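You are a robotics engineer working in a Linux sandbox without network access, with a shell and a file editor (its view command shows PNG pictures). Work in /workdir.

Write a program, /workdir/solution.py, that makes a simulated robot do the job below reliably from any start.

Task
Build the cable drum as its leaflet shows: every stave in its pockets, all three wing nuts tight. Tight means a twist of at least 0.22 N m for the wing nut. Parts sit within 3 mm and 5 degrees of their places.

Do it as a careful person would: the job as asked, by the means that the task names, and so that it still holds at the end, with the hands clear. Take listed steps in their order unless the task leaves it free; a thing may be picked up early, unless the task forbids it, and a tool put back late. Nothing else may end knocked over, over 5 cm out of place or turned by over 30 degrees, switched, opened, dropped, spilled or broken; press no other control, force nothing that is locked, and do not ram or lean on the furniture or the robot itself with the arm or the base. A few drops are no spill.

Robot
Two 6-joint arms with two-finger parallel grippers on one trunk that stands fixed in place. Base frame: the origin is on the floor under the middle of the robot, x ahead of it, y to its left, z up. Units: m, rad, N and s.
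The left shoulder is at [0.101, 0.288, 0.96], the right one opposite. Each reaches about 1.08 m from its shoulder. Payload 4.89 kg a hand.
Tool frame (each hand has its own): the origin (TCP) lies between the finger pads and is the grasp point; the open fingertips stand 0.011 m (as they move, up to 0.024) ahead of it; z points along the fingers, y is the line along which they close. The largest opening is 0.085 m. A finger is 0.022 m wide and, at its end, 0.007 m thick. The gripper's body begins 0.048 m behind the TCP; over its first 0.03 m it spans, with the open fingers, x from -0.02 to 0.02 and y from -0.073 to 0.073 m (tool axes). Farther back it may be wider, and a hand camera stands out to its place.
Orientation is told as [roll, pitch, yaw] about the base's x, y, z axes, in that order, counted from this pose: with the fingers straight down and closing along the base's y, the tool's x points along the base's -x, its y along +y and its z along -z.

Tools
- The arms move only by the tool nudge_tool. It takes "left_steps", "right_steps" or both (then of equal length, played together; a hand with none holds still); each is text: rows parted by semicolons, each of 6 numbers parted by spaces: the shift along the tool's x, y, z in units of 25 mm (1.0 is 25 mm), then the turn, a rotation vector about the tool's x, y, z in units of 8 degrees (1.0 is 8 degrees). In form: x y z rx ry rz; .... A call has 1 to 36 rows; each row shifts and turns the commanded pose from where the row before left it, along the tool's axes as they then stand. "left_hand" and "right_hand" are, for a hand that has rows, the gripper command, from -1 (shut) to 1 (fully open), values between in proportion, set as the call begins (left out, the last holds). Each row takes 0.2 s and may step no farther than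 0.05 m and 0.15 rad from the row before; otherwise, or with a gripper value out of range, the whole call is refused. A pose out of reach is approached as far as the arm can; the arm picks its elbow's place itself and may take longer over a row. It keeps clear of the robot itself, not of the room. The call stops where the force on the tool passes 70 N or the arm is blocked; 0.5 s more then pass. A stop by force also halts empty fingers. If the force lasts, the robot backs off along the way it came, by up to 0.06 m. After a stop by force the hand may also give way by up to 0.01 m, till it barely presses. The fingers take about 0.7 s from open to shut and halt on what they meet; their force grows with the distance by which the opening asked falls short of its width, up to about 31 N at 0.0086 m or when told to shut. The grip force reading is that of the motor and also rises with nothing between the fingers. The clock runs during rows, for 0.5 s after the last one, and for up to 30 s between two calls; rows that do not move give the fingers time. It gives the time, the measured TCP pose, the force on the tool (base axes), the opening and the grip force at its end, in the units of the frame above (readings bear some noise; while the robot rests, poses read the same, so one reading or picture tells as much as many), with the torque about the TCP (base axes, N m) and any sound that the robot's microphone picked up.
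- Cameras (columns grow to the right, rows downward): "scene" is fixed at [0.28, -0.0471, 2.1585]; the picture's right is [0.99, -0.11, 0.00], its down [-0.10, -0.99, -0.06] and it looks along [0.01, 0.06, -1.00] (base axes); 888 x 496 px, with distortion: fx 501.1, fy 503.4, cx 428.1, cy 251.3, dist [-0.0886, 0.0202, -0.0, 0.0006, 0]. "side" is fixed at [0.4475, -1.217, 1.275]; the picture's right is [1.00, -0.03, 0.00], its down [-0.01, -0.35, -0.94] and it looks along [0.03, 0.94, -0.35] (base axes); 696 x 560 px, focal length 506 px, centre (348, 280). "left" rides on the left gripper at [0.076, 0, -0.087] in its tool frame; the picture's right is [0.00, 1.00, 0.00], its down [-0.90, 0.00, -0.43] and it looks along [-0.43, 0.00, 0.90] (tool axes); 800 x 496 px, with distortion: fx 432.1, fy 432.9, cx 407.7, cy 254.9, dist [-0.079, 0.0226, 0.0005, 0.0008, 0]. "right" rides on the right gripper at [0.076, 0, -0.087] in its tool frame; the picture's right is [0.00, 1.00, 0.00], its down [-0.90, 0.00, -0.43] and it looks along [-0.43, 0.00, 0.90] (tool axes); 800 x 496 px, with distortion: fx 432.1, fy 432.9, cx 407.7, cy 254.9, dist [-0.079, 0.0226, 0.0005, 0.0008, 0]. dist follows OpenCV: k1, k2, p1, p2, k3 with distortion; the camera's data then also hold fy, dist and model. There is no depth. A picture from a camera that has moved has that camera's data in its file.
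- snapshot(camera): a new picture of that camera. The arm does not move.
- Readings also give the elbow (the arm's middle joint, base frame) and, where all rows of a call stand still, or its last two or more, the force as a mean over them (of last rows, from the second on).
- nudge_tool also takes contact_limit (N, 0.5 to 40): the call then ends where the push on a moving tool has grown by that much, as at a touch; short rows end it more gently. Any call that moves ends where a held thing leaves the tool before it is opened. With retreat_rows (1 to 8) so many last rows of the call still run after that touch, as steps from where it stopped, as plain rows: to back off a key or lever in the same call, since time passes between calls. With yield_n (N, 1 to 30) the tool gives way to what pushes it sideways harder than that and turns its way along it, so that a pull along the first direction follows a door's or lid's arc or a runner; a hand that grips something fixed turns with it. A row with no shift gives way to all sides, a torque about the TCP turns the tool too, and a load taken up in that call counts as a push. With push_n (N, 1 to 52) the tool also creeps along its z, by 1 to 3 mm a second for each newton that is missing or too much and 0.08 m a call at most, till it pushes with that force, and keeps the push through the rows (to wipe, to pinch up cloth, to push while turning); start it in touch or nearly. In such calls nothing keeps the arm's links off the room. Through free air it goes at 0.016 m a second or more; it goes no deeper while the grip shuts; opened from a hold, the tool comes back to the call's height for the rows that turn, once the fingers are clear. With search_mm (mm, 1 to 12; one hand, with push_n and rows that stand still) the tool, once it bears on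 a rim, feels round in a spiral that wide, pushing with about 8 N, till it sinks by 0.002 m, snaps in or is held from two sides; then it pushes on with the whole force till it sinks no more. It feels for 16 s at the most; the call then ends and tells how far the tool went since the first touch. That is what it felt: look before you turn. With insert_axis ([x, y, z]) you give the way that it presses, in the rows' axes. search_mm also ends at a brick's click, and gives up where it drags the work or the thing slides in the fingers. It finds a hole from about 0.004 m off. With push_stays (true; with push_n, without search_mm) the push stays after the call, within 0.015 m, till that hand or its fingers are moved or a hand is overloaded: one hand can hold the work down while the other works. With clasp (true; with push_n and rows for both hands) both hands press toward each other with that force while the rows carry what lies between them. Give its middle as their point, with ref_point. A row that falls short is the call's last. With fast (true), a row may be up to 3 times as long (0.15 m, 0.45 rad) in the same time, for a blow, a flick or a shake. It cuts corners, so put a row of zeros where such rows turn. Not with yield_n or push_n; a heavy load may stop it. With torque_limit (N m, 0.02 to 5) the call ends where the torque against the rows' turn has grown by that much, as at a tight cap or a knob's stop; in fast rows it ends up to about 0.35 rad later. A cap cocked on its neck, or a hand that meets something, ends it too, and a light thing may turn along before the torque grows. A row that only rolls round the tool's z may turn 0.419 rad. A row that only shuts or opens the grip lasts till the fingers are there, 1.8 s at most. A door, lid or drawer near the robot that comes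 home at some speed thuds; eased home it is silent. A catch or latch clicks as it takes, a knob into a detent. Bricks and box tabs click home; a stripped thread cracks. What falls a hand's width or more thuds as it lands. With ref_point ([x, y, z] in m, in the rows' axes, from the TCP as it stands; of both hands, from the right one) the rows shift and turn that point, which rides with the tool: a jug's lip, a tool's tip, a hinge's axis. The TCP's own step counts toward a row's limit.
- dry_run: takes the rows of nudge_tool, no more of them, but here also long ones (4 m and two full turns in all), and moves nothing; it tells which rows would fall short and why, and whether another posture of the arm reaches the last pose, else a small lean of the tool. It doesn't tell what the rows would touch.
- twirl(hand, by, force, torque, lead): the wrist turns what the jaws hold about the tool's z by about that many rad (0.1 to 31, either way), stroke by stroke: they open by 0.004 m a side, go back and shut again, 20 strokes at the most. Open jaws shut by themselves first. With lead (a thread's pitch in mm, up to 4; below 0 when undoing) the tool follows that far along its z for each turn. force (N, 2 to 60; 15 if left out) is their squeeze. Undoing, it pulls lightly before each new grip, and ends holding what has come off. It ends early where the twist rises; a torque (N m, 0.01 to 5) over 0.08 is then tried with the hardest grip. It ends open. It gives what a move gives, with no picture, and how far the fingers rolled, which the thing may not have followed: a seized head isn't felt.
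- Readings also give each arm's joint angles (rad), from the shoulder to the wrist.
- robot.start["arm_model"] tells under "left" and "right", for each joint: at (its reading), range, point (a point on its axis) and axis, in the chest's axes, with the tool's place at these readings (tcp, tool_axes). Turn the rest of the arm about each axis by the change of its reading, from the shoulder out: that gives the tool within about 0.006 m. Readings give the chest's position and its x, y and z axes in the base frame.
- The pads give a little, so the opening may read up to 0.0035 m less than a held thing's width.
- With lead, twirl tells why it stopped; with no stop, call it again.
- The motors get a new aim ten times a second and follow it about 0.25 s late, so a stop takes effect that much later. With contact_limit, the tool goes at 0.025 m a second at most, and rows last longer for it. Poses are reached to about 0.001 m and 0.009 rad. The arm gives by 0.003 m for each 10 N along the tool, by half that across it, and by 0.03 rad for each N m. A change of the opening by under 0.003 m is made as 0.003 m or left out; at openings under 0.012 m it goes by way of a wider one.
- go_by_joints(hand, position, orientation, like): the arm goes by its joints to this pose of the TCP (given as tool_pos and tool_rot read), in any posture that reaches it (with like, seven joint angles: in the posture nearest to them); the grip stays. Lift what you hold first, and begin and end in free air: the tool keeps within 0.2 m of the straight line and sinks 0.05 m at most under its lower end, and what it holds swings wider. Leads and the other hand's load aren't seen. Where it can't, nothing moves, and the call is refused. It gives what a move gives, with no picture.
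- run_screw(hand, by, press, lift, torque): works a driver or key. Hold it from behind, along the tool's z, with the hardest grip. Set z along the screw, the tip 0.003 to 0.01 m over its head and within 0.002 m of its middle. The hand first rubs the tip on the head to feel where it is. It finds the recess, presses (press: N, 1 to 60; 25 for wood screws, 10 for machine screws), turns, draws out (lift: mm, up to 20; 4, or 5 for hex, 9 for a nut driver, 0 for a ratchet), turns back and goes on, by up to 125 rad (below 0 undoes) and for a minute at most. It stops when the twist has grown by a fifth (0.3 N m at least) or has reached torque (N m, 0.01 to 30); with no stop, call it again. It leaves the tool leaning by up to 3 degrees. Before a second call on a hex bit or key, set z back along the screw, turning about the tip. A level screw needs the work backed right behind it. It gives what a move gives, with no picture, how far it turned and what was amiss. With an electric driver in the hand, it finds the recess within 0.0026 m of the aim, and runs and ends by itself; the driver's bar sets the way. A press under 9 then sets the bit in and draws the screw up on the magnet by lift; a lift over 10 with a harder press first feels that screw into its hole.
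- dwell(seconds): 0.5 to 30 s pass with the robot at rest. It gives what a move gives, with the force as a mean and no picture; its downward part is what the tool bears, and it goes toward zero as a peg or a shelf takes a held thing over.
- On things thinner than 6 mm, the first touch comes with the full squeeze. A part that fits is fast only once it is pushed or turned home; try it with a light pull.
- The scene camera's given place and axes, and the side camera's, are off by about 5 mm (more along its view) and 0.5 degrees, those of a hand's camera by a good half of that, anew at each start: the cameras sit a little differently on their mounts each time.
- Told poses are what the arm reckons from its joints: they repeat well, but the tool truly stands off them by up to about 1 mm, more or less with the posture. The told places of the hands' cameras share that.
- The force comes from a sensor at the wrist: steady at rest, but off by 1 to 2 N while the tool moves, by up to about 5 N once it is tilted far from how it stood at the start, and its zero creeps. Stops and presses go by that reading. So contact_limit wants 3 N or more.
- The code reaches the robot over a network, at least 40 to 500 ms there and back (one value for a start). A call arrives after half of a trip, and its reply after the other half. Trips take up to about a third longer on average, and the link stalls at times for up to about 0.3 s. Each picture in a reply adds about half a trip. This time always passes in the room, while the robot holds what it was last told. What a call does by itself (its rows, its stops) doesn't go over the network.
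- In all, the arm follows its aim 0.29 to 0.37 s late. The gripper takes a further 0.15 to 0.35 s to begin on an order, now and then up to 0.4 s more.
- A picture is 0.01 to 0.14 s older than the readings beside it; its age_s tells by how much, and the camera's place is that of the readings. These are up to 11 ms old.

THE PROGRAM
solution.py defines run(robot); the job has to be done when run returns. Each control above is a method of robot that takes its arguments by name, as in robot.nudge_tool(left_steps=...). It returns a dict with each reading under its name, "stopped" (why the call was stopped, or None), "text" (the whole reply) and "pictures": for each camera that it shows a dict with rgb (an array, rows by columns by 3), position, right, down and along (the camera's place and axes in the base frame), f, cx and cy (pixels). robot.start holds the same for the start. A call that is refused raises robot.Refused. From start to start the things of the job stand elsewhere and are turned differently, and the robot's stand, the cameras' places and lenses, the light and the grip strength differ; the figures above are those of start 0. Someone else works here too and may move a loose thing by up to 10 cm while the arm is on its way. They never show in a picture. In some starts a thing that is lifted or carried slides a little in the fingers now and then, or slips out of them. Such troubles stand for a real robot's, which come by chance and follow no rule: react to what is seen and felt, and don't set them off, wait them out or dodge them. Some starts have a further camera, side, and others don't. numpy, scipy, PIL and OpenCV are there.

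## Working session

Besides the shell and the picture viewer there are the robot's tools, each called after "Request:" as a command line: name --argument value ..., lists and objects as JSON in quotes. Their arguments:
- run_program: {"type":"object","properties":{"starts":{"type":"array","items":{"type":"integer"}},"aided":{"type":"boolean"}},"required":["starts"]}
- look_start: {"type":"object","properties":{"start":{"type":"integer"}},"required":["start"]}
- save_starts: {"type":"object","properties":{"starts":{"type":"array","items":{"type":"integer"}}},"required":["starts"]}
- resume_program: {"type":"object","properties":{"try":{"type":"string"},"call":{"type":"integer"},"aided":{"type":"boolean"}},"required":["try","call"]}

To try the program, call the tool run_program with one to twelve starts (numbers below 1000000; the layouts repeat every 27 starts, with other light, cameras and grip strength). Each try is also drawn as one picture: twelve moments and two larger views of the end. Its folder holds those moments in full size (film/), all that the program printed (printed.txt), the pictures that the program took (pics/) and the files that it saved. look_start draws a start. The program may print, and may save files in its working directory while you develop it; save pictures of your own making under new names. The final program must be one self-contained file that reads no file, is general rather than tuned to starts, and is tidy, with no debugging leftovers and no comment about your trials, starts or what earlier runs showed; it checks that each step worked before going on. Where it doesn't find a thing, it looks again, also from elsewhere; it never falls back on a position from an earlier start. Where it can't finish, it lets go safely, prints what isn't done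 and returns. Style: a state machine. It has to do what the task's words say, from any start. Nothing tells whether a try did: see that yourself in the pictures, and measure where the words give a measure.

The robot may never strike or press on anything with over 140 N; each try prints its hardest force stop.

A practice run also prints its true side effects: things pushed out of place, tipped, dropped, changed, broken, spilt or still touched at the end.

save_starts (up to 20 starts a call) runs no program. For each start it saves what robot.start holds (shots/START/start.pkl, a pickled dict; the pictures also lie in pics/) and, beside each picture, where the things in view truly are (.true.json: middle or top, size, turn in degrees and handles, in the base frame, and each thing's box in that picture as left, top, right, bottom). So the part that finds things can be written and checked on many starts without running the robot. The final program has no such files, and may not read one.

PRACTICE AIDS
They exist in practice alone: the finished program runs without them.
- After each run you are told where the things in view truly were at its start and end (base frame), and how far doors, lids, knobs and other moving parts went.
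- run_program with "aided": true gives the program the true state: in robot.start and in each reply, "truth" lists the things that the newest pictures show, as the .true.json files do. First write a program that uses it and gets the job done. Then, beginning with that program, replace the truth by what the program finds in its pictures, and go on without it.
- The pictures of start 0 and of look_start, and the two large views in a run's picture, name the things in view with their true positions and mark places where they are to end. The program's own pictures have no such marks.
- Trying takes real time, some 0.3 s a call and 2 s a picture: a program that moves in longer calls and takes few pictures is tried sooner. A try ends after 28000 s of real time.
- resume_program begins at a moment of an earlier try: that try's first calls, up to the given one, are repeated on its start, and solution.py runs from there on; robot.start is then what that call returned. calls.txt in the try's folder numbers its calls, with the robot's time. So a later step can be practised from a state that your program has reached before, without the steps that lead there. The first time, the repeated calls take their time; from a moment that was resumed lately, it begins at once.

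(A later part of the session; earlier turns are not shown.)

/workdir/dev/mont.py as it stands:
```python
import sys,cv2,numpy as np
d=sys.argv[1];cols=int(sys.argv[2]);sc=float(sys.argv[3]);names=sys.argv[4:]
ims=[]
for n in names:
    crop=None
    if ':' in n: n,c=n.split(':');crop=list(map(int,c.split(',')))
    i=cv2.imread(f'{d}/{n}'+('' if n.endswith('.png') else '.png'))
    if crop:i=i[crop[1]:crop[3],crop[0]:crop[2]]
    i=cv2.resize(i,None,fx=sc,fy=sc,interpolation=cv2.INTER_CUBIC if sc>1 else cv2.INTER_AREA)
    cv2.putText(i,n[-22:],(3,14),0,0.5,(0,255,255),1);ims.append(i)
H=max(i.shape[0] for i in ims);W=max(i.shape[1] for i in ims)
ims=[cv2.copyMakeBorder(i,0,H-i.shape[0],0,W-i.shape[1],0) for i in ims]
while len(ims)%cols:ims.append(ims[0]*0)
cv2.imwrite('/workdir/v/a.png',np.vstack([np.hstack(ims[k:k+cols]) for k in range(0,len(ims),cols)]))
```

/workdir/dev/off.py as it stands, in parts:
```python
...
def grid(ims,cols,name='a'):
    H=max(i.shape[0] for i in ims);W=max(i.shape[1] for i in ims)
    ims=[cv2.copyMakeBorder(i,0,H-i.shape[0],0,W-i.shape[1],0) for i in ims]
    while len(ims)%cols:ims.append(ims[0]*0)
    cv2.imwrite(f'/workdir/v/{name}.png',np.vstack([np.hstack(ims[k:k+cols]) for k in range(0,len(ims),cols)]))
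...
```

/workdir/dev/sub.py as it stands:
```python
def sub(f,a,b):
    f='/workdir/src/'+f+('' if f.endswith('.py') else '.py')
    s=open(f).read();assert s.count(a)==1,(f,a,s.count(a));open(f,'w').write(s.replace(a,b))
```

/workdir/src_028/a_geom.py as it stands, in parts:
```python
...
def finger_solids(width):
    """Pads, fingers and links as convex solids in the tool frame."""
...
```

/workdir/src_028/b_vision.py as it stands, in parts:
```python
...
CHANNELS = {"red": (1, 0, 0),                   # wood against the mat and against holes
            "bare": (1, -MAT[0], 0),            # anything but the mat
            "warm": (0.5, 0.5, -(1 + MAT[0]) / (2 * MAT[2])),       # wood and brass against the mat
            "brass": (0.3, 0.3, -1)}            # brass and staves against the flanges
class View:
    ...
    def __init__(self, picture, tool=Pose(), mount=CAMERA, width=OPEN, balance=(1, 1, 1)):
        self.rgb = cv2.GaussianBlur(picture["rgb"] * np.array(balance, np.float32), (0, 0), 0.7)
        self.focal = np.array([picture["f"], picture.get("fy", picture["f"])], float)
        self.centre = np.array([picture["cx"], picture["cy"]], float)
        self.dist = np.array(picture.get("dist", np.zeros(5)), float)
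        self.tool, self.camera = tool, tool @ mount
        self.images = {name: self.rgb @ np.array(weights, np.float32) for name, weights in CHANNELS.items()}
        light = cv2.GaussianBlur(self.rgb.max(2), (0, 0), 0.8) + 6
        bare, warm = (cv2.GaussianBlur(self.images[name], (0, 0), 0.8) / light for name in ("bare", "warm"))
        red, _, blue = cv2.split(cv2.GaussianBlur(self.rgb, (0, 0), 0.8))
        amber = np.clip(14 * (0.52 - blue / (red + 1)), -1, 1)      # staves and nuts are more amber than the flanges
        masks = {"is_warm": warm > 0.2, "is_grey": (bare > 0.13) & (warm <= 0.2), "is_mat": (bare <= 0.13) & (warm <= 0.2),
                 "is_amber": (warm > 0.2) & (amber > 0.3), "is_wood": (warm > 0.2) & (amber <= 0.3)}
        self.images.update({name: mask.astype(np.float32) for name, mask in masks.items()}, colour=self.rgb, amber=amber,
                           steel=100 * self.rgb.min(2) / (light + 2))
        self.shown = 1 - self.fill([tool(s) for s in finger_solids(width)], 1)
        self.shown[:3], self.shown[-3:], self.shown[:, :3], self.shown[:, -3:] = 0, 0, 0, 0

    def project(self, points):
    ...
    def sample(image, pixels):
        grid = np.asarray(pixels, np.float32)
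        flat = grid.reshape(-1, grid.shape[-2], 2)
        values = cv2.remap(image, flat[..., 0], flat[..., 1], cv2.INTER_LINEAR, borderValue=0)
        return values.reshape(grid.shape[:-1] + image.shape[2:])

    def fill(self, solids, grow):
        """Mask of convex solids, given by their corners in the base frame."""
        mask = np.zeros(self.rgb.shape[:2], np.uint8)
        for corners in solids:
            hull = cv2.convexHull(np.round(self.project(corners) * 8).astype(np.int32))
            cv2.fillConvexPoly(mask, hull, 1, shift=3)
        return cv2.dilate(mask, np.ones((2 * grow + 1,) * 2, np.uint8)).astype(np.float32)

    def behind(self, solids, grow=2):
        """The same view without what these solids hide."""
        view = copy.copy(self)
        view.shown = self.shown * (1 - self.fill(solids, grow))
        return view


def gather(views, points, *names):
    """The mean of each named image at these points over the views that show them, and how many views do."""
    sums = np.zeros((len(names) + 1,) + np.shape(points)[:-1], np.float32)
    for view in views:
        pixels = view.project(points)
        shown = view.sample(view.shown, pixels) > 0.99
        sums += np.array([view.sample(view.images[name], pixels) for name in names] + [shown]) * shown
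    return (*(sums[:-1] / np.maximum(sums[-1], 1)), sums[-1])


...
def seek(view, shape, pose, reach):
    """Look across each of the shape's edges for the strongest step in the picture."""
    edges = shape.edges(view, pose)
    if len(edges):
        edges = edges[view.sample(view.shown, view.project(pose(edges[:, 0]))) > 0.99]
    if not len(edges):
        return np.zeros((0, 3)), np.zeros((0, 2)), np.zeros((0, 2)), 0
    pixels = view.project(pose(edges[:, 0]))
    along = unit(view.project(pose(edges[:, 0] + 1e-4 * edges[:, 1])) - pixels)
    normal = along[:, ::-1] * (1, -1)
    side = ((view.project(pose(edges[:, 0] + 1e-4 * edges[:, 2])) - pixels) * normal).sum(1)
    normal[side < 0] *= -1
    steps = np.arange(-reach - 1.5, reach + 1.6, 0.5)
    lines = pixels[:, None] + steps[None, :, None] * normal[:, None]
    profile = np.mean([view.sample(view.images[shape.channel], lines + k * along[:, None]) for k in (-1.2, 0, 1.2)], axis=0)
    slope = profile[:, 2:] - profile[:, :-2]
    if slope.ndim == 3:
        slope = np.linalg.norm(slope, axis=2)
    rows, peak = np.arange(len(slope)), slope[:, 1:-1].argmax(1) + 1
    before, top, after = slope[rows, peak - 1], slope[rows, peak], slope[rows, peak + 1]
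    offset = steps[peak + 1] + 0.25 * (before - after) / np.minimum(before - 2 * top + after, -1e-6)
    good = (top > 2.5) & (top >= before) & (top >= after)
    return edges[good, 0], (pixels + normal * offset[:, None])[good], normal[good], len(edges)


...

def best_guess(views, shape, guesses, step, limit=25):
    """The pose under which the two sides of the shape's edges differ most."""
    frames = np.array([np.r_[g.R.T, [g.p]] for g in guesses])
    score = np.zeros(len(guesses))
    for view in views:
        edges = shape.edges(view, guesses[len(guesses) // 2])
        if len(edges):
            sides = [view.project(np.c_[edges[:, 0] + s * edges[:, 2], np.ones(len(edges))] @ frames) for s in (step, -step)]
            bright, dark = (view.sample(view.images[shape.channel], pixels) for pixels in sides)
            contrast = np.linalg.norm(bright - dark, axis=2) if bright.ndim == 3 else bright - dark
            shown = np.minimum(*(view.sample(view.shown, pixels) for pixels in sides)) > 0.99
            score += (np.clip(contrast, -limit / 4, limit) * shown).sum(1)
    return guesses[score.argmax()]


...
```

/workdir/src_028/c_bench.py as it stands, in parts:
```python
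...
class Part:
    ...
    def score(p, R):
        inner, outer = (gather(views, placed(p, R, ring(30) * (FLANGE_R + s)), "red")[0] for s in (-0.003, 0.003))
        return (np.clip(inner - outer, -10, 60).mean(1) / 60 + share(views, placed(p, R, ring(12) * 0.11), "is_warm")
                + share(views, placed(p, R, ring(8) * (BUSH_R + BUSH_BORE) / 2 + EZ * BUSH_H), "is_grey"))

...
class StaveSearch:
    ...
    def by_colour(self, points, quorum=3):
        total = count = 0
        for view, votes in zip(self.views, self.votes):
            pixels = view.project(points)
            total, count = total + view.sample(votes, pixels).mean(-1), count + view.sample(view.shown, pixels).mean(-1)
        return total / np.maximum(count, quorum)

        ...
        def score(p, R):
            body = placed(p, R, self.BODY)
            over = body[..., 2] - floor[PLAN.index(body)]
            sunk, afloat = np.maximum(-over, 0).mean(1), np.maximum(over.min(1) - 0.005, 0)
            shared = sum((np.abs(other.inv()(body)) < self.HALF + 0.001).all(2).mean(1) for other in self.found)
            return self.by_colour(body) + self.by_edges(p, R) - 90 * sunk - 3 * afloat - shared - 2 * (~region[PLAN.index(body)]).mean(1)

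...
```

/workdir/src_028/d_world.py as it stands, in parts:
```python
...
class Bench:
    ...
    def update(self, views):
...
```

View /workdir/runs/028_start136/film.png

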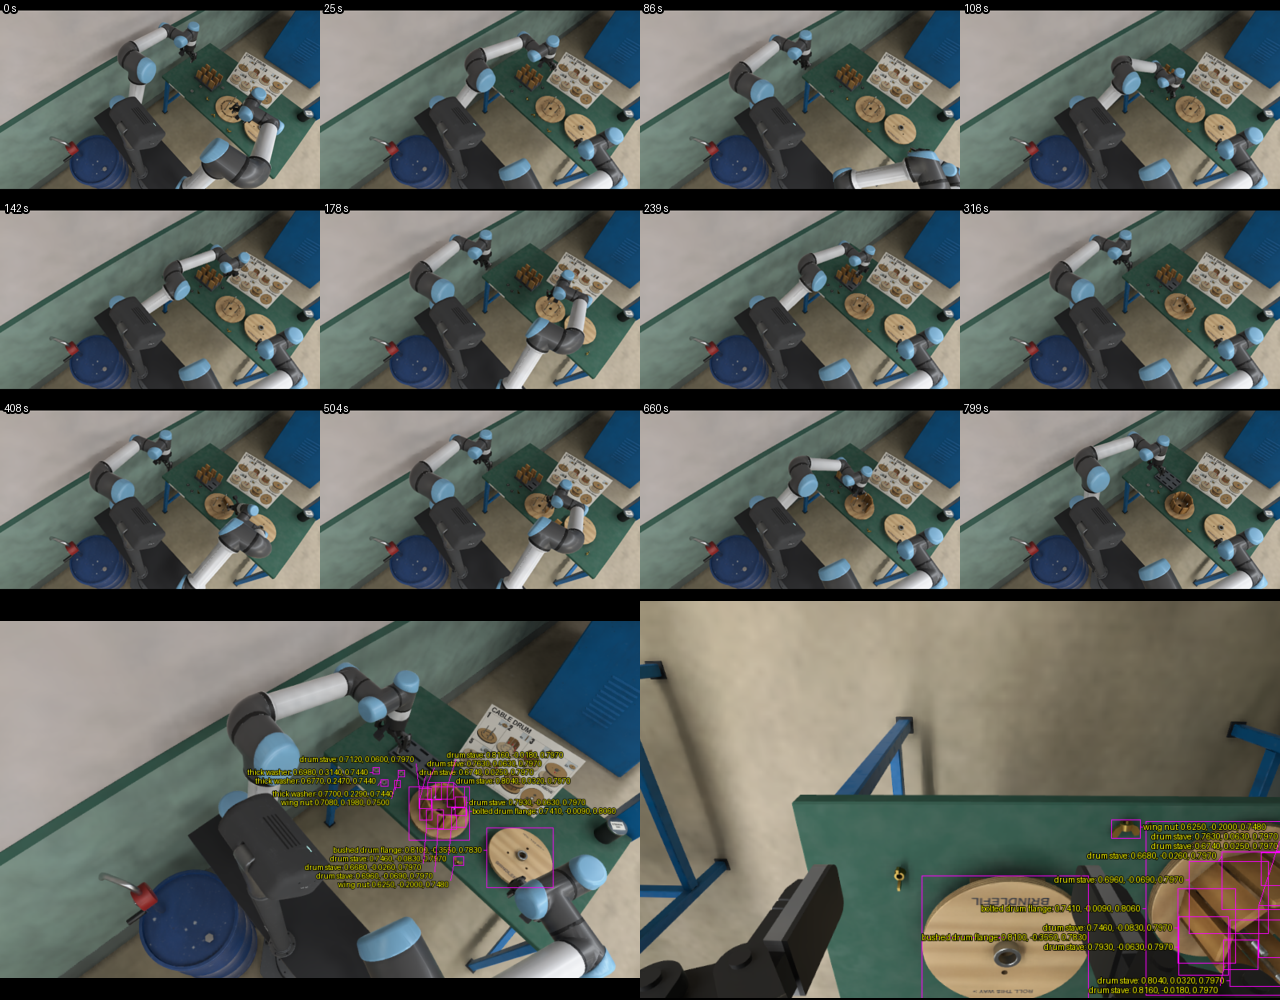

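```bash
cd /workdir && free -m; cat /sys/fs/cgroup/memory.max /sys/fs/cgroup/memory.peak /sys/fs/cgroup/memory.events 2>&1; dmesg 2>&1 | tail -20; ulimit -a; df -h /workdir /tmp; cat /tmp/s131.py; ls -la --time-style=full-iso runs/028_start13[5-9] | grep "printed\|film$"
```

```text
               total        used        free      shared  buff/cache   available
Mem:            3984         365        3597          13         258        3618
Swap:              0           0           0
cat: /sys/fs/cgroup/memory.max: No such file or directory
cat: /sys/fs/cgroup/memory.peak: No such file or directory
cat: /sys/fs/cgroup/memory.events: No such file or directory
bash: line 336: dmesg: command not found
real-time non-blocking time  (microseconds, -R) unlimited
core file size              (blocks, -c) 0
data seg size               (kbytes, -d) unlimited
scheduling priority                 (-e) 0
file size                   (blocks, -f) unlimited
pending signals                     (-i) 15873
max locked memory           (kbytes, -l) 8192
max memory size             (kbytes, -m) unlimited
open files                          (-n) 20000
pipe size                (512 bytes, -p) 8
POSIX message queues         (bytes, -q) 819200
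real-time priority                  (-r) 0
stack size                  (kbytes, -s) 8192
cpu time                   (seconds, -t) unlimited
max user processes                  (-u) 15873
virtual memory              (kbytes, -v) unlimited
file locks                          (-x) unlimited
Filesystem      Size  Used Avail Use% Mounted on
/dev/vda        252G  7.6G   74G  10% /
/dev/vda        252G  7.6G   74G  10% /
exec(open('/workdir/dev/off.py').read())
R='026_start131'
def names(a,b): return [os.path.basename(f)[:-4] for f in sorted(glob.glob(f'/workdir/runs/{R}/pics/*.png')) if a<=int(os.path.basename(f)[:3])<=b]
f='/tmp/cal131.pkl'
if not os.path.exists(f):
    cal={}
    for h in ('left','right'):
        ps=[bare_view(R,n) for n in names(3,19) if h in n];m=find_mount(ps);cal[h]=((m.p,m.R),find_balance(ps))
    pickle.dump(cal,open(f,'wb'))
cal={h:(Pose(*m),b) for h,(m,b) in pickle.load(open(f,'rb')).items()}
def V(a,b): return [bare_view(R,n,OPEN,cal[n.split('_')[1]]) for n in names(a,b)]
def tell(b): print(show(b.base.pose),b.filled,[(p.kind,*show(p.pose)) for p in b.spare('stave')],flush=True)
if __name__=='__main__':
    b=Bench();b.update(V(3,19));b.z=0.7395;b.z_felt=True;b.update(V(3,19))
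    for a,c in ((269,283),(269,302),(332,348),(332,365),(332,378)):
        t0=time.time();b.update(V(a,c));print(a,c,'%.0f'%(time.time()-t0));tell(b)
        pickle.dump({k:_plain(v) for k,v in b.__dict__.items()},gzip.open(f'/tmp/b131_{c}.gz','wb',1))
drwxr-xr-x   2 agent agent    4096 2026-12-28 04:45:48.434549463 +0000 film
-rw-r--r--   1 agent agent     151 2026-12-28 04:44:17.642545122 +0000 printed.txt
drwxr-xr-x   2 agent agent    4096 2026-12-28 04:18:06.078469992 +0000 film
-rw-r--r--   1 agent agent      70 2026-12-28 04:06:45.714437466 +0000 printed.txt
drwxr-xr-x   2 agent agent    4096 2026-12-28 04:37:40.182526121 +0000 film
-rw-r--r--   1 agent agent     143 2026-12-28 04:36:36.998523101 +0000 printed.txt
drwxr-xr-x   2 agent agent    4096 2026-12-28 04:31:53.474509546 +0000 film
-rw-r--r--   1 agent agent      19 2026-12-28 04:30:59.434506963 +0000 printed.txt
drwxr-xr-x   2 agent agent    4096 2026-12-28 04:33:43.774514820 +0000 film
-rw-r--r--   1 agent agent     113 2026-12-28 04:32:45.846512050 +0000 printed.txt
```

```bash
cd /workdir && sed -n '290,$p' src/b_vision.py; cat src/c_bench.py
```

```text
            score += (np.clip(contrast, -limit / 4, limit) * shown).sum(1)
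    return guesses[score.argmax()]


def around(pose, *spans, frame=None):
    """Poses on a grid about this one; a span is (axis of the frame, 0 to 5; reach; step)."""
    frame = frame or pose
    within = frame.inv() @ pose
    twists = np.zeros((1, 6))
    for axis, reach, step in spans:
        count = round(reach / step)
        twists = (twists[:, None] + np.outer(np.arange(-count, count + 1) * step, np.eye(6)[axis])).reshape(-1, 6)
    turns = Rotation.from_rotvec(twists[:, 3:]).as_matrix()
    return [frame @ Pose(t[:3], R) @ within for t, R in zip(twists, turns)]


def placed(p, R, points):
    """The points under each of many poses, which are given as an array of places and an array of turns."""
    return points @ R.transpose(0, 2, 1) + p[:, None]


def evolve(score, p, R, shift, turn, flock=200, brood=12):
    """Random search: the best poses of each region are shaken ever more gently. Gives (score, pose), the best first."""
    rng, value = np.random.default_rng(0), score(p, R)
    order = np.argsort(-value)
    regions = np.round(np.c_[p / (3 * shift), np.abs(R[:, 2]) / (3 * turn)])
    order = order[np.sort(np.unique(regions[order], axis=0, return_index=True)[1])]
    for scale in np.geomspace(1, 0.06, 30):
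        order = order[:int(flock * max(scale, 0.3))]
        p, R, value = p[order], R[order], value[order]
        ps = np.repeat(p, brood, 0) + rng.normal(0, shift * scale, (len(p) * brood, 3))
        Rs = Rotation.from_rotvec(rng.normal(0, turn * scale, ps.shape)).as_matrix() @ np.repeat(R, brood, 0)
        values = score(ps, Rs)
        best = values.reshape(-1, brood).argmax(1) + np.arange(len(p)) * brood
        better = values[best] > value
        p[better], R[better], value[better] = ps[best[better]], Rs[best[better]], values[best[better]]
        order = np.argsort(-value)
    return [(value[i], Pose(p[i], R[i])) for i in order]


def find_mount(pictures):
    """Where the camera truly sits on its hand, from the open fingers in its pictures."""
    views = [View(p) for p in pictures]
    for view in views:
        view.shown = np.ones_like(view.shown)
        view.images["light"] = 60 * np.log(view.rgb.min(2) + 10)
    strips = Drawing("light", [FINGERS.fixed[FINGERS.fixed[:, 0, 0] == FINGER_HALF]])
    shifts = around(Pose(), (0, 0.009, 0.0006), (1, 0.009, 0.0006), (2, 0.009, 0.0015))
    slack = [0.005] * 3 + [0.004] * 3
    rough = fit(views, FINGERS, best_guess(views, strips, shifts, 0.0008), slack, (4, 2)).pose
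    found = max((fit(views, FINGERS, pose, slack, (3, 2, 2)) for pose in around(rough, (2, 0.009, 0.0015))), key=lambda f: f.count)
    return found.pose.inv() @ CAMERA if found.support > 0.8 else None


def find_balance(pictures):
    """Gains that give the bench mat its true colour in this camera's pictures."""
    rgb = np.concatenate([cv2.blur(v.rgb, (7, 7))[v.shown > 0] for v in map(View, pictures)])
    mat = rgb[(rgb[:, 0] < 0.75 * rgb[:, 1]) & (rgb[:, 2] < 1.05 * rgb[:, 1]) & (rgb[:, 1] > 25)]
    return MAT / np.median(mat / mat[:, 1:2], axis=0) if len(mat) > 20000 else None


# ---------------------------------------------------------------- finding things on the bench
class Plan:
    """A grid laid over the bench."""

    def __init__(self, low, high, cell):
        self.low, self.cell = np.array(low[:2], float), cell
        self.xy = np.stack(np.meshgrid(*(np.arange(low[i], high[i], cell) for i in (0, 1)), indexing="ij"), -1)
        self.shape = self.xy.shape[:2]

    def points(self, z):
        return np.dstack([self.xy, np.full(self.shape, z)])

    def index(self, points):
        cells = np.round((np.asarray(points)[..., :2] - self.low) / self.cell).astype(int)
        return np.clip(cells[..., 0], 0, self.shape[0] - 1), np.clip(cells[..., 1], 0, self.shape[1] - 1)

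    def offsets(self, reach):
        steps = np.arange(-int(reach / self.cell) - 1, int(reach / self.cell) + 2) * self.cell
        return np.stack(np.meshgrid(steps, steps, [0.0], indexing="ij"), -1)[:, :, 0]

    def mean(self, image, kernel):
        return cv2.filter2D(image, -1, kernel.astype(np.float32) / kernel.sum(), borderType=cv2.BORDER_CONSTANT)

    def ring_mean(self, image, inner, outer):
        radius = apart(self.offsets(outer), ORIGIN)
        return self.mean(image, (radius >= inner) & (radius <= outer))

    def grown(self, image, by):
        return cv2.dilate(image, (apart(self.offsets(by), ORIGIN) <= by + 1e-6).astype(np.uint8))

    def room(self, mask):
        """For each cell of a mask, the distance to the nearest cell outside it."""
        return cv2.distanceTransform(mask.astype(np.uint8), cv2.DIST_L2, 5) * self.cell

    def peaks(self, score, least, spacing):
        score, found = score.copy(), []
        while score.max() > least and len(found) < 12:
            found.append(np.unravel_index(score.argmax(), self.shape))
            score[apart(self.xy, self.xy[found[-1]]) < spacing] = -np.inf
        return found

    def heights(self, solids):
        """The top of the highest solid over each cell; 0 where there is none."""
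        tops = np.zeros(self.shape, np.float32)
        for corners in sorted(solids, key=lambda c: c[:, 2].max()):
            cells = np.round((corners[:, 1::-1] - self.low[::-1]) / self.cell * 8).astype(np.int32)
            cv2.fillConvexPoly(tops, cv2.convexHull(cells), float(corners[:, 2].max()), shift=3)
        return tops


REACH_LOW, REACH_HIGH = (0.4, -0.75), (1.3, 0.85)
PLAN = Plan(REACH_LOW, REACH_HIGH, 0.002)
ROUGH = Plan(REACH_LOW, REACH_HIGH, 0.005)


MIDDLE_H = {"nut": NUT_H / 2, "washer": WASHER_T / 2}


class Part:
    def __init__(self, kind, pose):
        self.kind = kind
        self.pose = pose @ Pose(ORIGIN, rx(np.pi)) if kind == "stave" and pose.R[2, 2] < 0 else pose    # its ends are alike

    @property
    def upright(self):
        return self.pose.R[2, 2] > 0.95

    @property
    def roll(self):
        """How steeply its x axis rises."""
        return np.arcsin(np.clip(self.pose.R[2, 0], -1, 1))

    @property
    def is_floor(self):
        """Whether its first piece has a level top on which things may lie."""
        return self.kind in ("base", "rack", "cover") and bool(self.pose.lean < 0.03)

    @property
    def middle(self):
        return self.pose(EZ * MIDDLE_H.get(self.kind, 0))

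    @property
    def corners(self):
        return self.pose(np.concatenate(PIECES[self.kind]))


def solids_of(parts):
    return [part.pose(piece) for part in parts for piece in PIECES[part.kind]]


LEVELS = np.arange(0.66, 0.96, 0.0125)


def find_cover(views):
    """The top flange, however it lies: a steel bush in the middle of a wooden disc."""
    bushes = []
    for z in LEVELS:
        grey, warm, _ = gather(views, ROUGH.points(z), "is_grey", "is_warm")
        likeness = ROUGH.ring_mean(grey, BUSH_BORE, BUSH_R) + ROUGH.ring_mean(warm, 0.03, 0.1)
        bushes += [[*ROUGH.xy[cell], z] for cell in ROUGH.peaks(likeness, 1.1, 0.03)]
    if not bushes:
        return None
    R = np.array([rot(outward(a) * deg(lean)) for lean in (0, 7, 15, 25, 35, 45, 55) for a in angles(1 + min(lean, 15))] * len(bushes))
    p = np.repeat(bushes, len(R) // len(bushes), 0) - R[:, :, 2] * BUSH_H

    def score(p, R):
        inner, outer = (gather(views, placed(p, R, ring(30) * (FLANGE_R + s)), "red")[0] for s in (-0.003, 0.003))
        return (np.clip(inner - outer, -10, 60).mean(1) / 60 + share(views, placed(p, R, ring(12) * 0.11), "is_warm")
                + share(views, placed(p, R, ring(8) * (BUSH_R + BUSH_BORE) / 2 + EZ * BUSH_H), "is_grey"))

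    disc = best_fit(fit(views, RIM, pose, (0.004, 0.004, 0.004, 0.03, 0.03, 0)) for _, pose in evolve(score, p, R, 0.006, 0.05, 60)[:4])
    if disc.support < 0.4:
        return None
    hole_bolt_washer = np.r_[cylinder(0.0035, 0, BOLT_OUT - 0.003, n=12), cylinder(WASHER_R - 0.001, 0.001, WASHER_T, n=12)]
    marks = np.concatenate([b + hole_bolt_washer for b in BOLTS])
    turns = around(disc.pose, (5, deg(60), deg(0.5)))
    return turns[share(views, [t(marks) for t in turns], "is_wood").argmin()]


def find_base(views):
    """The wooden disc that lies flat in these views, at whatever height."""
    scores = []
    for z in LEVELS:
        warm, count = gather(views, ROUGH.points(z), "is_warm")
        wood = (2 * warm - 1) * (count > 0)
        scores.append(ROUGH.ring_mean(wood, FLANGE_R - 0.022, FLANGE_R - 0.003) - ROUGH.ring_mean(wood, FLANGE_R + 0.003, FLANGE_R + 0.022))
    for cell in ROUGH.peaks(np.max(scores, axis=0), 0.7, 0.2):
        guess = Pose([*ROUGH.xy[cell], LEVELS[np.argmax([s[cell] for s in scores])]])
        guess = best_guess(views, RIM, around(guess, (0, 0.018, 0.003), (1, 0.018, 0.003), (2, 0.03, 0.003)), 0.003, 60)
        disc = fit(views, RIM, guess, (0.01, 0.01, 0.01, 0, 0, 0))
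        if disc.support > 0.4:
            return turn_of_base(views, disc.pose)
    return None


def turn_of_base(views, disc):
    """The pockets give the turn up to a ninth; the bolts stand in every third gap."""
    guess = best_guess(views, POCKET_RING, around(disc, (5, deg(20), deg(1))), 0.002)
    base = fit(views, BASE, guess, (0.003, 0.003, 0.003, 0, 0, 0.03), (3, 2)).pose

    def bolts_seen(pose):
        axes = pose(np.concatenate([b + np.outer(np.linspace(0.01, BOLT_H - 0.004, 20), EZ) for b in BOLTS]))
        total = 0
        for view in views:
            aside = 2 * BOLT_R * unit(np.cross(axes - view.camera.p, EZ))
            on, left, right = (view.sample(view.rgb, view.project(axes + s * aside)) for s in (0, 1, -1))
            ridge = np.minimum(np.linalg.norm(on - left, axis=1), np.linalg.norm(on - right, axis=1))
            total += np.minimum(ridge, 40) @ view.sample(view.shown, view.project(axes))
        return total

    return max((base.spun(deg(a)) for a in (0, 40, 80)), key=bolts_seen)


def find_rack(views, z, last=None):
    """The dark rack, with or without staves in it."""
    grey, mat, bare, _ = gather(views, ROUGH.points(z + RACK_H), "is_grey", "is_mat", "bare")
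    dark = ((grey > 0.3) & (mat < 0.1) & (bare < 45)).astype(np.float32)
    guesses = [(np.inf, last)] if last else []
    for yaw in np.arange(0, np.pi, deg(5)):
        beyond = (np.abs(ROUGH.offsets(0.16) @ rz(yaw))[..., :2] - RACK_HALF).max(-1)
        inside, border = beyond < 0, (beyond > 0) & (beyond < 0.02)
        score = np.minimum(2 * ROUGH.mean(dark, inside), 0.8) - 2 * ROUGH.mean(mat, inside) - 2 * ROUGH.mean(dark, border) + ROUGH.mean(mat, border)
        guesses.append((score.max(), Pose([*ROUGH.xy[np.unravel_index(score.argmax(), ROUGH.shape)], z], rz(yaw))))
    fits = []
    for score, guess in sorted(guesses, key=lambda g: -g[0])[:5]:
        guess = best_guess(views, RACK, around(guess, (0, 0.018, 0.003), (1, 0.018, 0.003), (5, deg(4.5), deg(1.5))), 0.003, 10)
        staves = solids_of(Part("stave", guess @ slot) for slot in SLOTS)
        fits.append(fit([v.behind(staves) for v in views], RACK, guess, (0.005, 0.005, 0, 0, 0, 0.03)))
    best = max(fits, key=lambda f: f.count)
    if best.support < 0.25:
        return None
    guess = best_guess(views, RACKED, around(best.pose, (0, 0.012, 0.002), (1, 0.012, 0.002), (5, deg(3), deg(1))), 0.002, 40)
    return fit(views, RACKED, guess, ON_PLANE, (3, 2)).pose


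def rested(kind, R):
    """The pose of a part that is turned so, with its middle over the origin and its lowest point level with it."""
    return Pose(-R[:, 2] * MIDDLE_H.get(kind, 0) * LEVEL - EZ * (np.concatenate(PIECES[kind]) @ R[2]).min(), R)


# A nut rests on its side, upright, on its wing tips, rolled toward a wing, on one wing or upside down: tilt and roll.
NUT_TIPPED = deg(119)
NUT_RESTS = [rested("nut", R) for R in (rx(deg(90)), rx(0), rx(NUT_TIPPED), rx(deg(90)) @ rz(deg(18)), rx(deg(90)) @ rz(deg(-18)),
                                        ry(deg(49)), rx(np.pi))]
NUT_BODY = np.concatenate([0.75 * piece + 0.25 * piece.mean(0) for piece in PIECES["nut"]])


def nearest_views(views, spot):
    return sorted(views, key=lambda v: (gather([v], spot + ring(8) * 0.02)[0].sum() < 4, np.linalg.norm(v.camera.p - spot)))[:3]


def stances(spot, yaws):
    """Positions round a spot, each in all of these turns."""
    steps = np.arange(-5, 6) * 0.0015
    return np.tile(spot + box(steps, steps, (0,)), (len(yaws), 1)), np.repeat([rz(a) for a in yaws], len(steps) ** 2, 0)


def fit_nut(views, spot):
    """The nut that rests near this spot of a level surface, in the attitude that suits the pictures best."""
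    views, (p, R), fits = nearest_views(views, spot), stances(spot, angles(36)), []
    for rank, rest in enumerate(NUT_RESTS):
        body = placed(p, R, rest(NUT_BODY))
        best = (2 * share(views, body, "is_warm") + share(views, body, "is_amber")).argmax()
        guess = Pose(p[best], R[best]) @ rest
        each = [track([view], NUT, guess, (0.004, 0.004, 0, 0, 0, 0.2), Pose(spot)) for view in views]
        fits.append((sum(f.count * f.support for f in each) * (1.1 if rank < 2 else 1), best_fit(each)))
    return max(fits, key=lambda f: f[0])[1]


def fit_washer(views, spot):
    return best_fit(fit([view], WASHER, Pose(spot), (0.004, 0.004, 0, 0, 0, 0)) for view in views)


def fit_washer_on_edge(views, spot):
    views, (p, R), rest = nearest_views(views, spot), stances(spot, angles(36)[:18]), rested("washer", rx(deg(90)))
    rim = np.array([rest(outward(deg(a)) * WASHER_R + EZ * z) for a in range(30, 151, 10) for z in (0.001, WASHER_T - 0.001)])
    best = share(views, placed(p, R, rim), "is_grey").argmax()
    guess = Pose(p[best], R[best])
    return best_fit(fit([view], WASHER_ON_EDGE, guess @ rest, (0.0005, 0.003, 0, 0, 0, 0.1), (4, 2), guess) for view in views)


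def find_small_parts(views, region, z, ground):
    """Washers and nuts on a level surface of this colour class, the surest first."""
    brass = "is_amber" if ground == "is_wood" else "is_warm"
    plain, grey, warm, count = gather(views, PLAN.points(z + WASHER_T), ground, "is_grey", brass)
    seen = ((count > 0) & region).astype(np.float32)

    def ring_share(image, inner, outer):
        return PLAN.ring_mean(image * seen, inner, outer) / np.maximum(PLAN.ring_mean(seen, inner, outer), 0.4)

    if ground == "is_grey":
        spots = [best_guess(views, in_colour(WASHER), [Pose(p) for p in PLAN.points(z)[region]], 0.0012).p]
    else:
        score = (ring_share(grey, 0.0065, 0.0125) - ring_share(grey, 0.016, 0.02)) * (ring_share(plain, 0.016, 0.022) > 0.4)
        spots = [np.array([*PLAN.xy[cell], z]) for cell in PLAN.peaks(score, 0.5, 0.025)]
    fits = [("washer", fit_washer(views, spot)) for spot in spots]
    inside, outside = ring_share(warm, 0, 0.017), ring_share(warm, 0.024, 0.028)
    stands_out = (inside > outside + 0.12) & (ring_share(plain, 0.022, 0.028) > 0.4) & (seen > 0)
    for cell in PLAN.peaks(stands_out * (4 + inside - 3 * outside), 0, 0.035):
        weight = warm * seen * (apart(PLAN.xy, PLAN.xy[cell]) < 0.024)
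        spot = np.array([*np.tensordot(weight, PLAN.xy, 2) / weight.sum(), z])
        nut = fit_nut(views, spot)
        if share(views, nut.pose(NUT_BODY), "is_amber") > 0.2 + 2 * share(views, spot + ring(40) * 0.03 + EZ * WASHER_T, brass):
            fits.append(("nut", nut))
    fits.sort(key=lambda f: -f[1].support)
    if ground == "is_mat":
        top = gather(views, PLAN.points(z + 2 * WASHER_R - 0.002), "is_grey")[0]
        score = (PLAN.ring_mean(top, 0, 0.007) - 4 * PLAN.ring_mean(top, 0.022, 0.028)) * (inside < 0.1) * seen
        fits += [("washer", fit_washer_on_edge(views, np.array([*PLAN.xy[cell], z]))) for cell in PLAN.peaks(score, 0.4, 0.03)]
    return [Part(kind, f.pose) for kind, f in fits if f.support > 0.55 and f.count > 12]


class StaveSearch:
    """Explains the amber in the pictures stave by stave."""

    HALF = np.array([STAVE_W, STAVE_T, STAVE_L]) / 2
    BODY = box((-0.0195, -0.007, 0.007, 0.0195), (-0.0035, 0.0035), np.linspace(-0.046, 0.046, 6))
    SIGNS = box((-1, 1), (-1, 1), (-1, 1))
    EDGES = np.argwhere(np.tril((SIGNS[:, None] != SIGNS).sum(2) == 1))

    def __init__(self, views, flanges):
        self.views, self.found = views, []
        self.votes = [v.shown * np.where(v.images["is_warm"] > 0, np.where(v.fill(flanges, 2) > 0, v.images["amber"], 1), -2) for v in views]
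        self.tones = [np.log(v.rgb[..., 0] + 10) for v in views]
        self.fresh = [v.shown.copy() for v in views]

    def accept(self, pose):
        """What this stave explains counts for less from now on."""
        self.found.append(pose)
        for view, votes, fresh in zip(self.views, self.votes, self.fresh):
            np.minimum(votes, 1 - 0.6 * view.fill([pose(stave_corners())], 2), out=votes)
            cv2.polylines(fresh, view.project(pose(self.SIGNS * self.HALF))[self.EDGES].round().astype(np.int32), False, 0, 5)

    def by_colour(self, points, quorum=3):
        total = count = 0
        for view, votes in zip(self.views, self.votes):
            pixels = view.project(points)
            total, count = total + view.sample(votes, pixels).mean(-1), count + view.sample(view.shown, pixels).mean(-1)
        return total / np.maximum(count, quorum)

    def by_edges(self, p, R, quorum=3):
        corners, total, count = placed(p, R, self.SIGNS * (self.HALF - 0.0004)), 0, 0
        for view, tone, fresh in zip(self.views, self.tones, self.fresh):
            eye = np.einsum("ni,nij->nj", view.camera.p - p, R)
            a, b = view.project(corners)[:, self.EDGES].astype(np.float32).transpose(2, 0, 1, 3)
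            length = np.linalg.norm(b - a, axis=2) + 0.01
            weight = np.tile(np.sqrt(length) * (eye[:, None] * self.SIGNS[self.EDGES].mean(1) > self.HALF).any(2), 4)
            across = np.tile((b - a)[..., ::-1] * np.float32((2, -2)) / length[..., None], (4, 1))
            pixels = np.concatenate([a + (b - a) * t for t in (0.12, 0.37, 0.63, 0.88)], axis=1)
            step = np.minimum(4 * np.abs(view.sample(tone, pixels + across) - view.sample(tone, pixels - across)), 1)
            total = total + np.average(step * view.sample(fresh, pixels), 1, weight + 1e-6)
            count = count + np.average(view.sample(view.shown, pixels), 1, weight + 1e-6)
        return total / np.maximum(count, quorum)

    def standing_in(self, place, lean):
        """The pose of the stave in a slot or a pocket, where it stands straight or leans by this much; None if there is none."""
        poses = [place @ Pose(EZ * -0.042, rx(a)) @ Pose(EZ * 0.042) for a in (0, lean, -lean)]
        p, R = np.array([pose.p for pose in poses]), np.array([pose.R for pose in poses])
        colour, edges = self.by_colour(placed(p, R, self.BODY[self.BODY[:, 2] > -0.035]), 1), self.by_edges(p, R, 1)
        best = np.argmax(colour + edges + (0.05, 0, 0))
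        return poses[best] if colour[best] > 0.62 and edges[best] > 0.48 else None

    def stray(self, floor, region):
        """The pose of one more stave, which rests anyhow on this height map; None if there is none."""
        rng, ground = np.random.default_rng(0), floor[region].min()
        cells = np.concatenate([ROUGH.points(z)[region[PLAN.index(ROUGH.xy)]] for z in ground + np.arange(0.006, 0.125, 0.008)])
        cells = cells[cells[:, 2] > floor[PLAN.index(cells)]]
        cells = cells[np.concatenate([self.by_colour(c[:, None]) for c in np.array_split(cells, len(cells) // 20000 + 1)]) > 0.45]
        if len(cells) < 10:
            return None
        R = Rotation.from_quat(rng.normal(size=(15000, 4))).as_matrix()
        for k, attitude in enumerate((rx(0), rx(np.pi / 2), ry(np.pi / 2))):
            R[k::6] = Rotation.from_rotvec(rng.uniform(0, np.pi, (2500, 1)) * EZ).as_matrix() @ attitude
        p = cells[rng.integers(len(cells), size=len(R))] + R[:, :, 2] * rng.uniform(-0.035, 0.035, (len(R), 1))

        def score(p, R):
            body = placed(p, R, self.BODY)
            over = body[..., 2] - floor[PLAN.index(body)]
            sunk, afloat = np.maximum(-over, 0).mean(1), np.maximum(over.min(1) - 0.005, 0)
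            shared = sum((np.abs(other.inv()(body)) < self.HALF + 0.001).all(2).mean(1) for other in self.found)
            return self.by_colour(body) + self.by_edges(p, R) - 90 * sunk - 3 * afloat - shared - 2 * (~region[PLAN.index(body)]).mean(1)

        distinct = []
        for value, pose in evolve(score, p, R, 0.007, 0.2):
            if all(np.linalg.norm(pose.p - other.p) > 0.004 or np.abs(pose.R.T @ other.R).diagonal().min() < 0.99 for _, other in distinct):
                distinct.append((value, pose))
        views = [v.behind([other(stave_corners()) for other in self.found], 0) for v in self.views]
        fits = [(value, fit(views, STAVE, pose, [0.002] * 3 + [0.04] * 3, (3, 2))) for value, pose in distinct[:8]]
        value, best = max(fits, key=lambda f: f[0] + f[1].support)
        return best.pose if value > 0.9 and best.support > 0.42 else None
```

```bash
cd /workdir && python3 - <<'E'
exec(open('dev/sub.py').read())
sub('b_vision','''        self.images = {name: self.rgb @ np.array(weights, np.float32) for name, weights in CHANNELS.items()}
        light = cv2.GaussianBlur(self.rgb.max(2), (0, 0), 0.8) + 6
        bare, warm = (cv2.GaussianBlur(self.images[name], (0, 0), 0.8) / light for name in ("bare", "warm"))
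''','''        light = cv2.GaussianBlur(self.rgb.max(2), (0, 0), 0.8) + 6
        bare, warm = (cv2.GaussianBlur(self.rgb @ np.float32(CHANNELS[name]), (0, 0), 0.8) / light for name in ("bare", "warm"))
''')
sub('b_vision','''        masks = {"is_warm": warm > 0.2, "is_grey": (bare > 0.13) & (warm <= 0.2), "is_mat": (bare <= 0.13) & (warm <= 0.2),
                 "is_amber": (warm > 0.2) & (amber > 0.3), "is_wood": (warm > 0.2) & (amber <= 0.3)}
        self.images.update({name: mask.astype(np.float32) for name, mask in masks.items()}, colour=self.rgb, amber=amber,
                           steel=100 * self.rgb.min(2) / (light + 2))
        self.shown = 1 - self.fill([tool(s) for s in finger_solids(width)], 1)
''','''        self.images = {"colour": self.rgb, "amber": amber, "steel": 100 * self.rgb.min(2) / (light + 2),
                       "is_warm": warm > 0.2, "is_grey": (bare > 0.13) & (warm <= 0.2), "is_mat": (bare <= 0.13) & (warm <= 0.2),
                       "is_amber": (warm > 0.2) & (amber > 0.3), "is_wood": (warm > 0.2) & (amber <= 0.3)}
        self.shown = ~self.fill([tool(s) for s in finger_solids(width)], 1)
''')
sub('b_vision','''        values = cv2.remap(image, flat[..., 0], flat[..., 1], cv2.INTER_LINEAR, borderValue=0)
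        return values.reshape(grid.shape[:-1] + image.shape[2:])
''','''        values = cv2.remap(np.asarray(image, np.float32), flat[..., 0], flat[..., 1], cv2.INTER_LINEAR, borderValue=0)
        return values.reshape(grid.shape[:-1] + image.shape[2:])

    def read(self, name, pixels):
        """One of the view's images, or one of the channels, at these pixels."""
        if name in CHANNELS:
            return self.sample(self.rgb, pixels) @ np.float32(CHANNELS[name])
        return self.sample(self.images[name], pixels)
''')
sub('b_vision','''np.uint8)).astype(np.float32)

    def behind''','''np.uint8)) > 0

    def behind''')
sub('b_vision','self.shown * (1 - self.fill(solids, grow))','self.shown & ~self.fill(solids, grow)')
sub('b_vision','view.sample(view.images[name], pixels) for name','view.read(name, pixels) for name')
sub('b_vision','view.sample(view.images[shape.channel], lines','view.read(shape.channel, lines')
sub('b_vision','view.sample(view.images[shape.channel], pixels)','view.read(shape.channel, pixels)')
sub('b_vision','''    score = np.zeros(len(guesses))
    for view in views:
        edges = shape.edges(view, guesses[len(guesses) // 2])
        if len(edges):
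            sides = [view.project(np.c_[edges[:, 0] + s * edges[:, 2], np.ones(len(edges))] @ frames) for s in (step, -step)]
''','''    score = np.zeros(len(guesses))
    for view, batch in itertools.product(views, batches(len(guesses))):
        edges = shape.edges(view, guesses[len(guesses) // 2])
        if len(edges):
            sides = [view.project(np.c_[edges[:, 0] + s * edges[:, 2], np.ones(len(edges))] @ frames[batch]) for s in (step, -step)]
''')
sub('b_vision','            score += (np.clip(contrast','            score[batch] += (np.clip(contrast')
sub('b_vision','''def best_guess(views''','''def batches(count, size=2000):
    """Slices that keep the arrays of a wide search small."""
    return [slice(first, first + size) for first in range(0, count, size)]


def best_guess(views''')
sub('b_vision','rng, value = np.random.default_rng(0), score(p, R)','rng, value = np.random.default_rng(0), np.concatenate([score(p[batch], R[batch]) for batch in batches(len(p))])')
sub('b_vision','[v.shown > 0] for v','[v.shown] for v')
sub('c_bench','''v.shown * np.where(v.images["is_warm"] > 0, np.where(v.fill(flanges, 2) > 0, v.images["amber"], 1), -2)''','''v.shown * np.where(v.images["is_warm"], np.where(v.fill(flanges, 2), v.images["amber"], 1), -2)''')
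sub('c_bench','self.fresh = [v.shown.copy() for v in views]','self.fresh = [v.shown.astype(np.uint8) for v in views]')
sub('c_bench','''np.concatenate([self.by_colour(c[:, None]) for c in np.array_split(cells, len(cells) // 20000 + 1)])''','''np.concatenate([self.by_colour(cells[batch, None]) for batch in batches(len(cells), 20000)])''')
E
grep -n "\.images\|\.shown\|\.fill(" src/*.py | cut -c1-170; export OMP_NUM_THREADS=1; python3 /tmp/mem.py; python3 /tmp/s136.py
```

```text
src/b_vision.py:24:        self.images = {"colour": self.rgb, "amber": amber, "steel": 100 * self.rgb.min(2) / (light + 2),
src/b_vision.py:27:        self.shown = ~self.fill([tool(s) for s in finger_solids(width)], 1)
src/b_vision.py:28:        self.shown[:3], self.shown[-3:], self.shown[:, :3], self.shown[:, -3:] = 0, 0, 0, 0
src/b_vision.py:51:        return self.sample(self.images[name], pixels)
src/b_vision.py:64:        view.shown = self.shown & ~self.fill(solids, grow)
src/b_vision.py:73:        shown = view.sample(view.shown, pixels) > 0.99
src/b_vision.py:214:        edges = edges[view.sample(view.shown, view.project(pose(edges[:, 0]))) > 0.99]
src/b_vision.py:298:            shown = np.minimum(*(view.sample(view.shown, pixels) for pixels in sides)) > 0.99
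src/b_vision.py:343:        view.shown = np.ones_like(view.shown)
src/b_vision.py:344:        view.images["light"] = 60 * np.log(view.rgb.min(2) + 10)
src/b_vision.py:355:    rgb = np.concatenate([cv2.blur(v.rgb, (7, 7))[v.shown] for v in map(View, pictures)])
src/c_bench.py:150:            total += np.minimum(ridge, 40) @ view.sample(view.shown, view.project(axes))
src/c_bench.py:265:        self.votes = [v.shown * np.where(v.images["is_warm"], np.where(v.fill(flanges, 2), v.images["amber"], 1), -2) for v in views]
src/c_bench.py:267:        self.fresh = [v.shown.astype(np.uint8) for v in views]
src/c_bench.py:273:            np.minimum(votes, 1 - 0.6 * view.fill([pose(stave_corners())], 2), out=votes)
src/c_bench.py:280:            total, count = total + view.sample(votes, pixels).mean(-1), count + view.sample(view.shown, pixels).mean(-1)
src/c_bench.py:294:            count = count + np.average(view.sample(view.shown, pixels), 1, weight + 1e-6)
bare 12
imported 90 ['RssAnon:\t   47916 kB\n']
find_mount           before     5 extra    80 rss 158 1.7s
find_balance         before     5 extra    43 rss 159 0.2s
find_mount           before     4 extra    68 rss 158 1.5s
find_balance         before     4 extra    39 rss 158 0.1s
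find_cover           before    76 extra    13 rss 192 2.3s
find_base            before    79 extra    39 rss 189 1.0s
find_rack            before    79 extra    64 rss 195 2.5s
update_staves        before    76 extra    29 rss 189 0.1s
update_maps          before    76 extra    55 rss 190 0.2s
find_small_parts     before    81 extra    70 rss 190 14.6s
update_maps          before    78 extra    55 rss 200 0.1s
building_site        before     6 extra    23 rss 180 0.0s
plan_clearing        before     6 extra    47 rss 180 0.8s
plan_drag            before     6 extra    61 rss 180 0.2s
find_cover           before   161 extra    13 rss 281 4.4s
find_base            before   167 extra    39 rss 292 1.8s
find_rack            before   167 extra    64 rss 278 4.5s
update_maps          before   221 extra    58 rss 329 0.3s
update_staves        before   161 extra   118 rss 346 14.6s
update_maps          before   161 extra    58 rss 278 0.3s
find_small_parts     before   168 extra    70 rss 278 6.5s
update_maps          before   161 extra    58 rss 288 0.3s
386
start 93 MB
views 179 MB
first 248 MB
196 210 18
(array([741.48,  -8.2 , 754.5 ]), array([ 0. ,  0. , 13.3])) set() [('stave', array([929.34, 163.23, 795.5 ]), array([ 0.  ,  0.  , 90.24])), ('stave', array([929.03, 235.23, 795.5 ]), array([ 0.  ,  0.  , 90.24])), ('stave', array([928.72, 307.23, 795.5 ]), array([ 0.  ,  0.  , 90.24])), ('stave', array([874.03, 234.99, 795.5 ]), array([ 0.  ,  0.  , 90.24])), ('stave', array([873.73, 306.99, 795.5 ]), array([ 0.  ,  0.  , 90.24])), ('stave', array([819.03, 234.76, 795.5 ]), array([ 0.  ,  0.  , 90.24])), ('stave', array([818.73, 306.76, 795.5 ]), array([ 0.  ,  0.  , 90.24])), ('stave', array([ 878.62, -157.27,  786.29]), array([ 0.64,  0.13, 44.33])), ('stave', array([ 697.98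, -208.23,  788.2 ]), array([ 0.41, -0.12, 91.39]))]
update 258 MB
351 367 14
(array([741.81,  -8.29, 754.5 ]), array([ 0.  ,  0.  , 13.48])) {0, 1, 2, 3, 4, 5, 6, 7, 8} []
update 261 MB
[('nut', (array([ 701.97, -511.31,  739.5 ]), array([ 0.  ,  0.  , -1.48]))), ('nut', (array([707.68, 198.54, 739.5 ]), array([ 0.  ,  0.  , 70.21]))), ('nut', (array([ 614.67, -202.25,  748.1 ]), array([90.  ,  0.  , 96.77]))), ('washer', (array([768.49, 229.93, 739.5 ]), array([0., 0., 0.]))), ('washer', (array([697.68, 315.91, 739.5 ]), array([0., 0., 0.]))), ('washer', (array([675.57, 247.18, 739.5 ]), array([0., 0., 0.])))]
None
None 0.02021312713623047
plan 261 MB
```

```bash
cd /workdir && ls runs/028_start135/pics/*.png | xargs -n1 basename | sed 's/.png//' | tr '\n' ' '; grep -n snapshot runs/028_start135/calls.txt | awk '{print $1,$2}' | cut -d: -f2 | tr '\n' ';' | cut -c1-2500
```

```text
000_left 000_right 000_scene 000_side 004_right 006_right 009_right 013_left 015_left 018_left 020_left 028_left 035_left 042_left 046_right 054_right 058_left 065_left 075_left 081_left 092_left 098_left 111_left 117_left 128_left 134_left 143_left 149_left 158_left 164_left 172_left 178_left 187_left 193_left 204_right 206_right 208_right 210_right 213_left 215_left 218_left 220_left 222_left 233_right 235_right 238_right 241_left 243_left 245_left 247_left 250_left 255_left 261_left 265_right 267_right 272_right 275_right 280_right 286_right 292_right 296_right 302_right 306_right 310_right 314_right 318_right 323_right 328_right 334_right 339_right 342_right 349_right 352_right 354_right 356_right 358_right 361_left 363_left 365_left 367_left 371_right 373_right 378_right 381_right 386_right 393_right 397_right 403_right 407_right 412_right 416_right 421_right 426_right 430_right 434_right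 440_right 444_right 447_right 454_right 457_right 459_right 461_right 464_left 466_left 468_left 470_left 474_right 476_right 481_right 489_right 492_left 498_left 505_left 511_left 520_left 525_left 531_left 533_left 539_left 548_left 553_left 568_left 595_left 597_left 604_left 610_left 613_left 618_left 634_left 667_left 669_left 674_left 680_left 682_left 688_left 701_left 728_left 730_left 741_left 743_left 755_left 757_left 766_left 768_left 3 5.3;5 7.9;7 10.9;10 17.5;12 20.3;14 23.6;16 26.1;22 64.7;27 77.4;33 87.2;36 99.6;42 111.6;45 120.9;50 132.7;58 149.6;63 160.3;73 179.2;78 190.0;89 209.8;94 220.3;104 238.8;109 249.7;117 265.9;122 277.9;130 294.4;135 305.3;143 321.4;148 332.8;156 349.0;161 360.6;171 381.8;173 384.8;175 387.9;177 391.1;180 397.1;182 400.2;184 403.9;186 407.1;188 424.5;198 446.0;200 448.5;202 451.5;205 457.1;207 460.0;209 463.1;211 465.7;213 484.9;218 494.5;224 504.0;227 514.9;229 519.1;234 530.7;237 534.7;241 539.9;247 548.1;253 556.0;257 561.2;262 567.7;266 572.9;270 578.1;274 583.6;278 589.0;283 595.4;287 600.7;293 608.7;298 615.2;301 621.7;307 631.4;310 636.0;312 639.0;314 642.3;316 645.4;319 651.6;321 654.8;323 658.3;325 661.5;328 681.8;330 685.8;335 698.3;338 702.2;343 708.8;349 716.7;353 721.7;359 729.7;363 735.0;368 741.5;372 746.5;376 751.7;381 758.2;385 763.3;389 768.5;395 776.4;399 781.5;402 788.1;408 797.7;411 802.9;413 805.5;415 808.5;418 814.2;420 817.1;422 820.2;424 822.9;427 842.2;429 846.3;434 857.8;442 873.3;445 882.0;450 893.6;457 907.9;463 924.1;471 938.5;476 947.2;482 956.6;484 961.5;490 976.1;498 992.1;503 1006.3;517 1033.9;543 1117.7;545 1122.3;552 1138.2;558 1148.2;560 1152.9;565 1167.0;581 1197.6;612 1287.3;614 1292.7;619 1304.6;625 1314.4;627 1319.5;633 1338.4;645 1363.8;671 1446.8;673 1451.1;684 1471.4;686 1474.2;697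 1495.5;699 1500.0;708 1515.5;710 1518.5;
```

```bash
cd /workdir && python3 dev/mont.py runs/028_start135/pics 3 0.65 265_right 272_right 275_right 292_right 371_right 378_right 381_right 474_right 476_right 481_right 489_right 267_right
```

```text
(no output)
```

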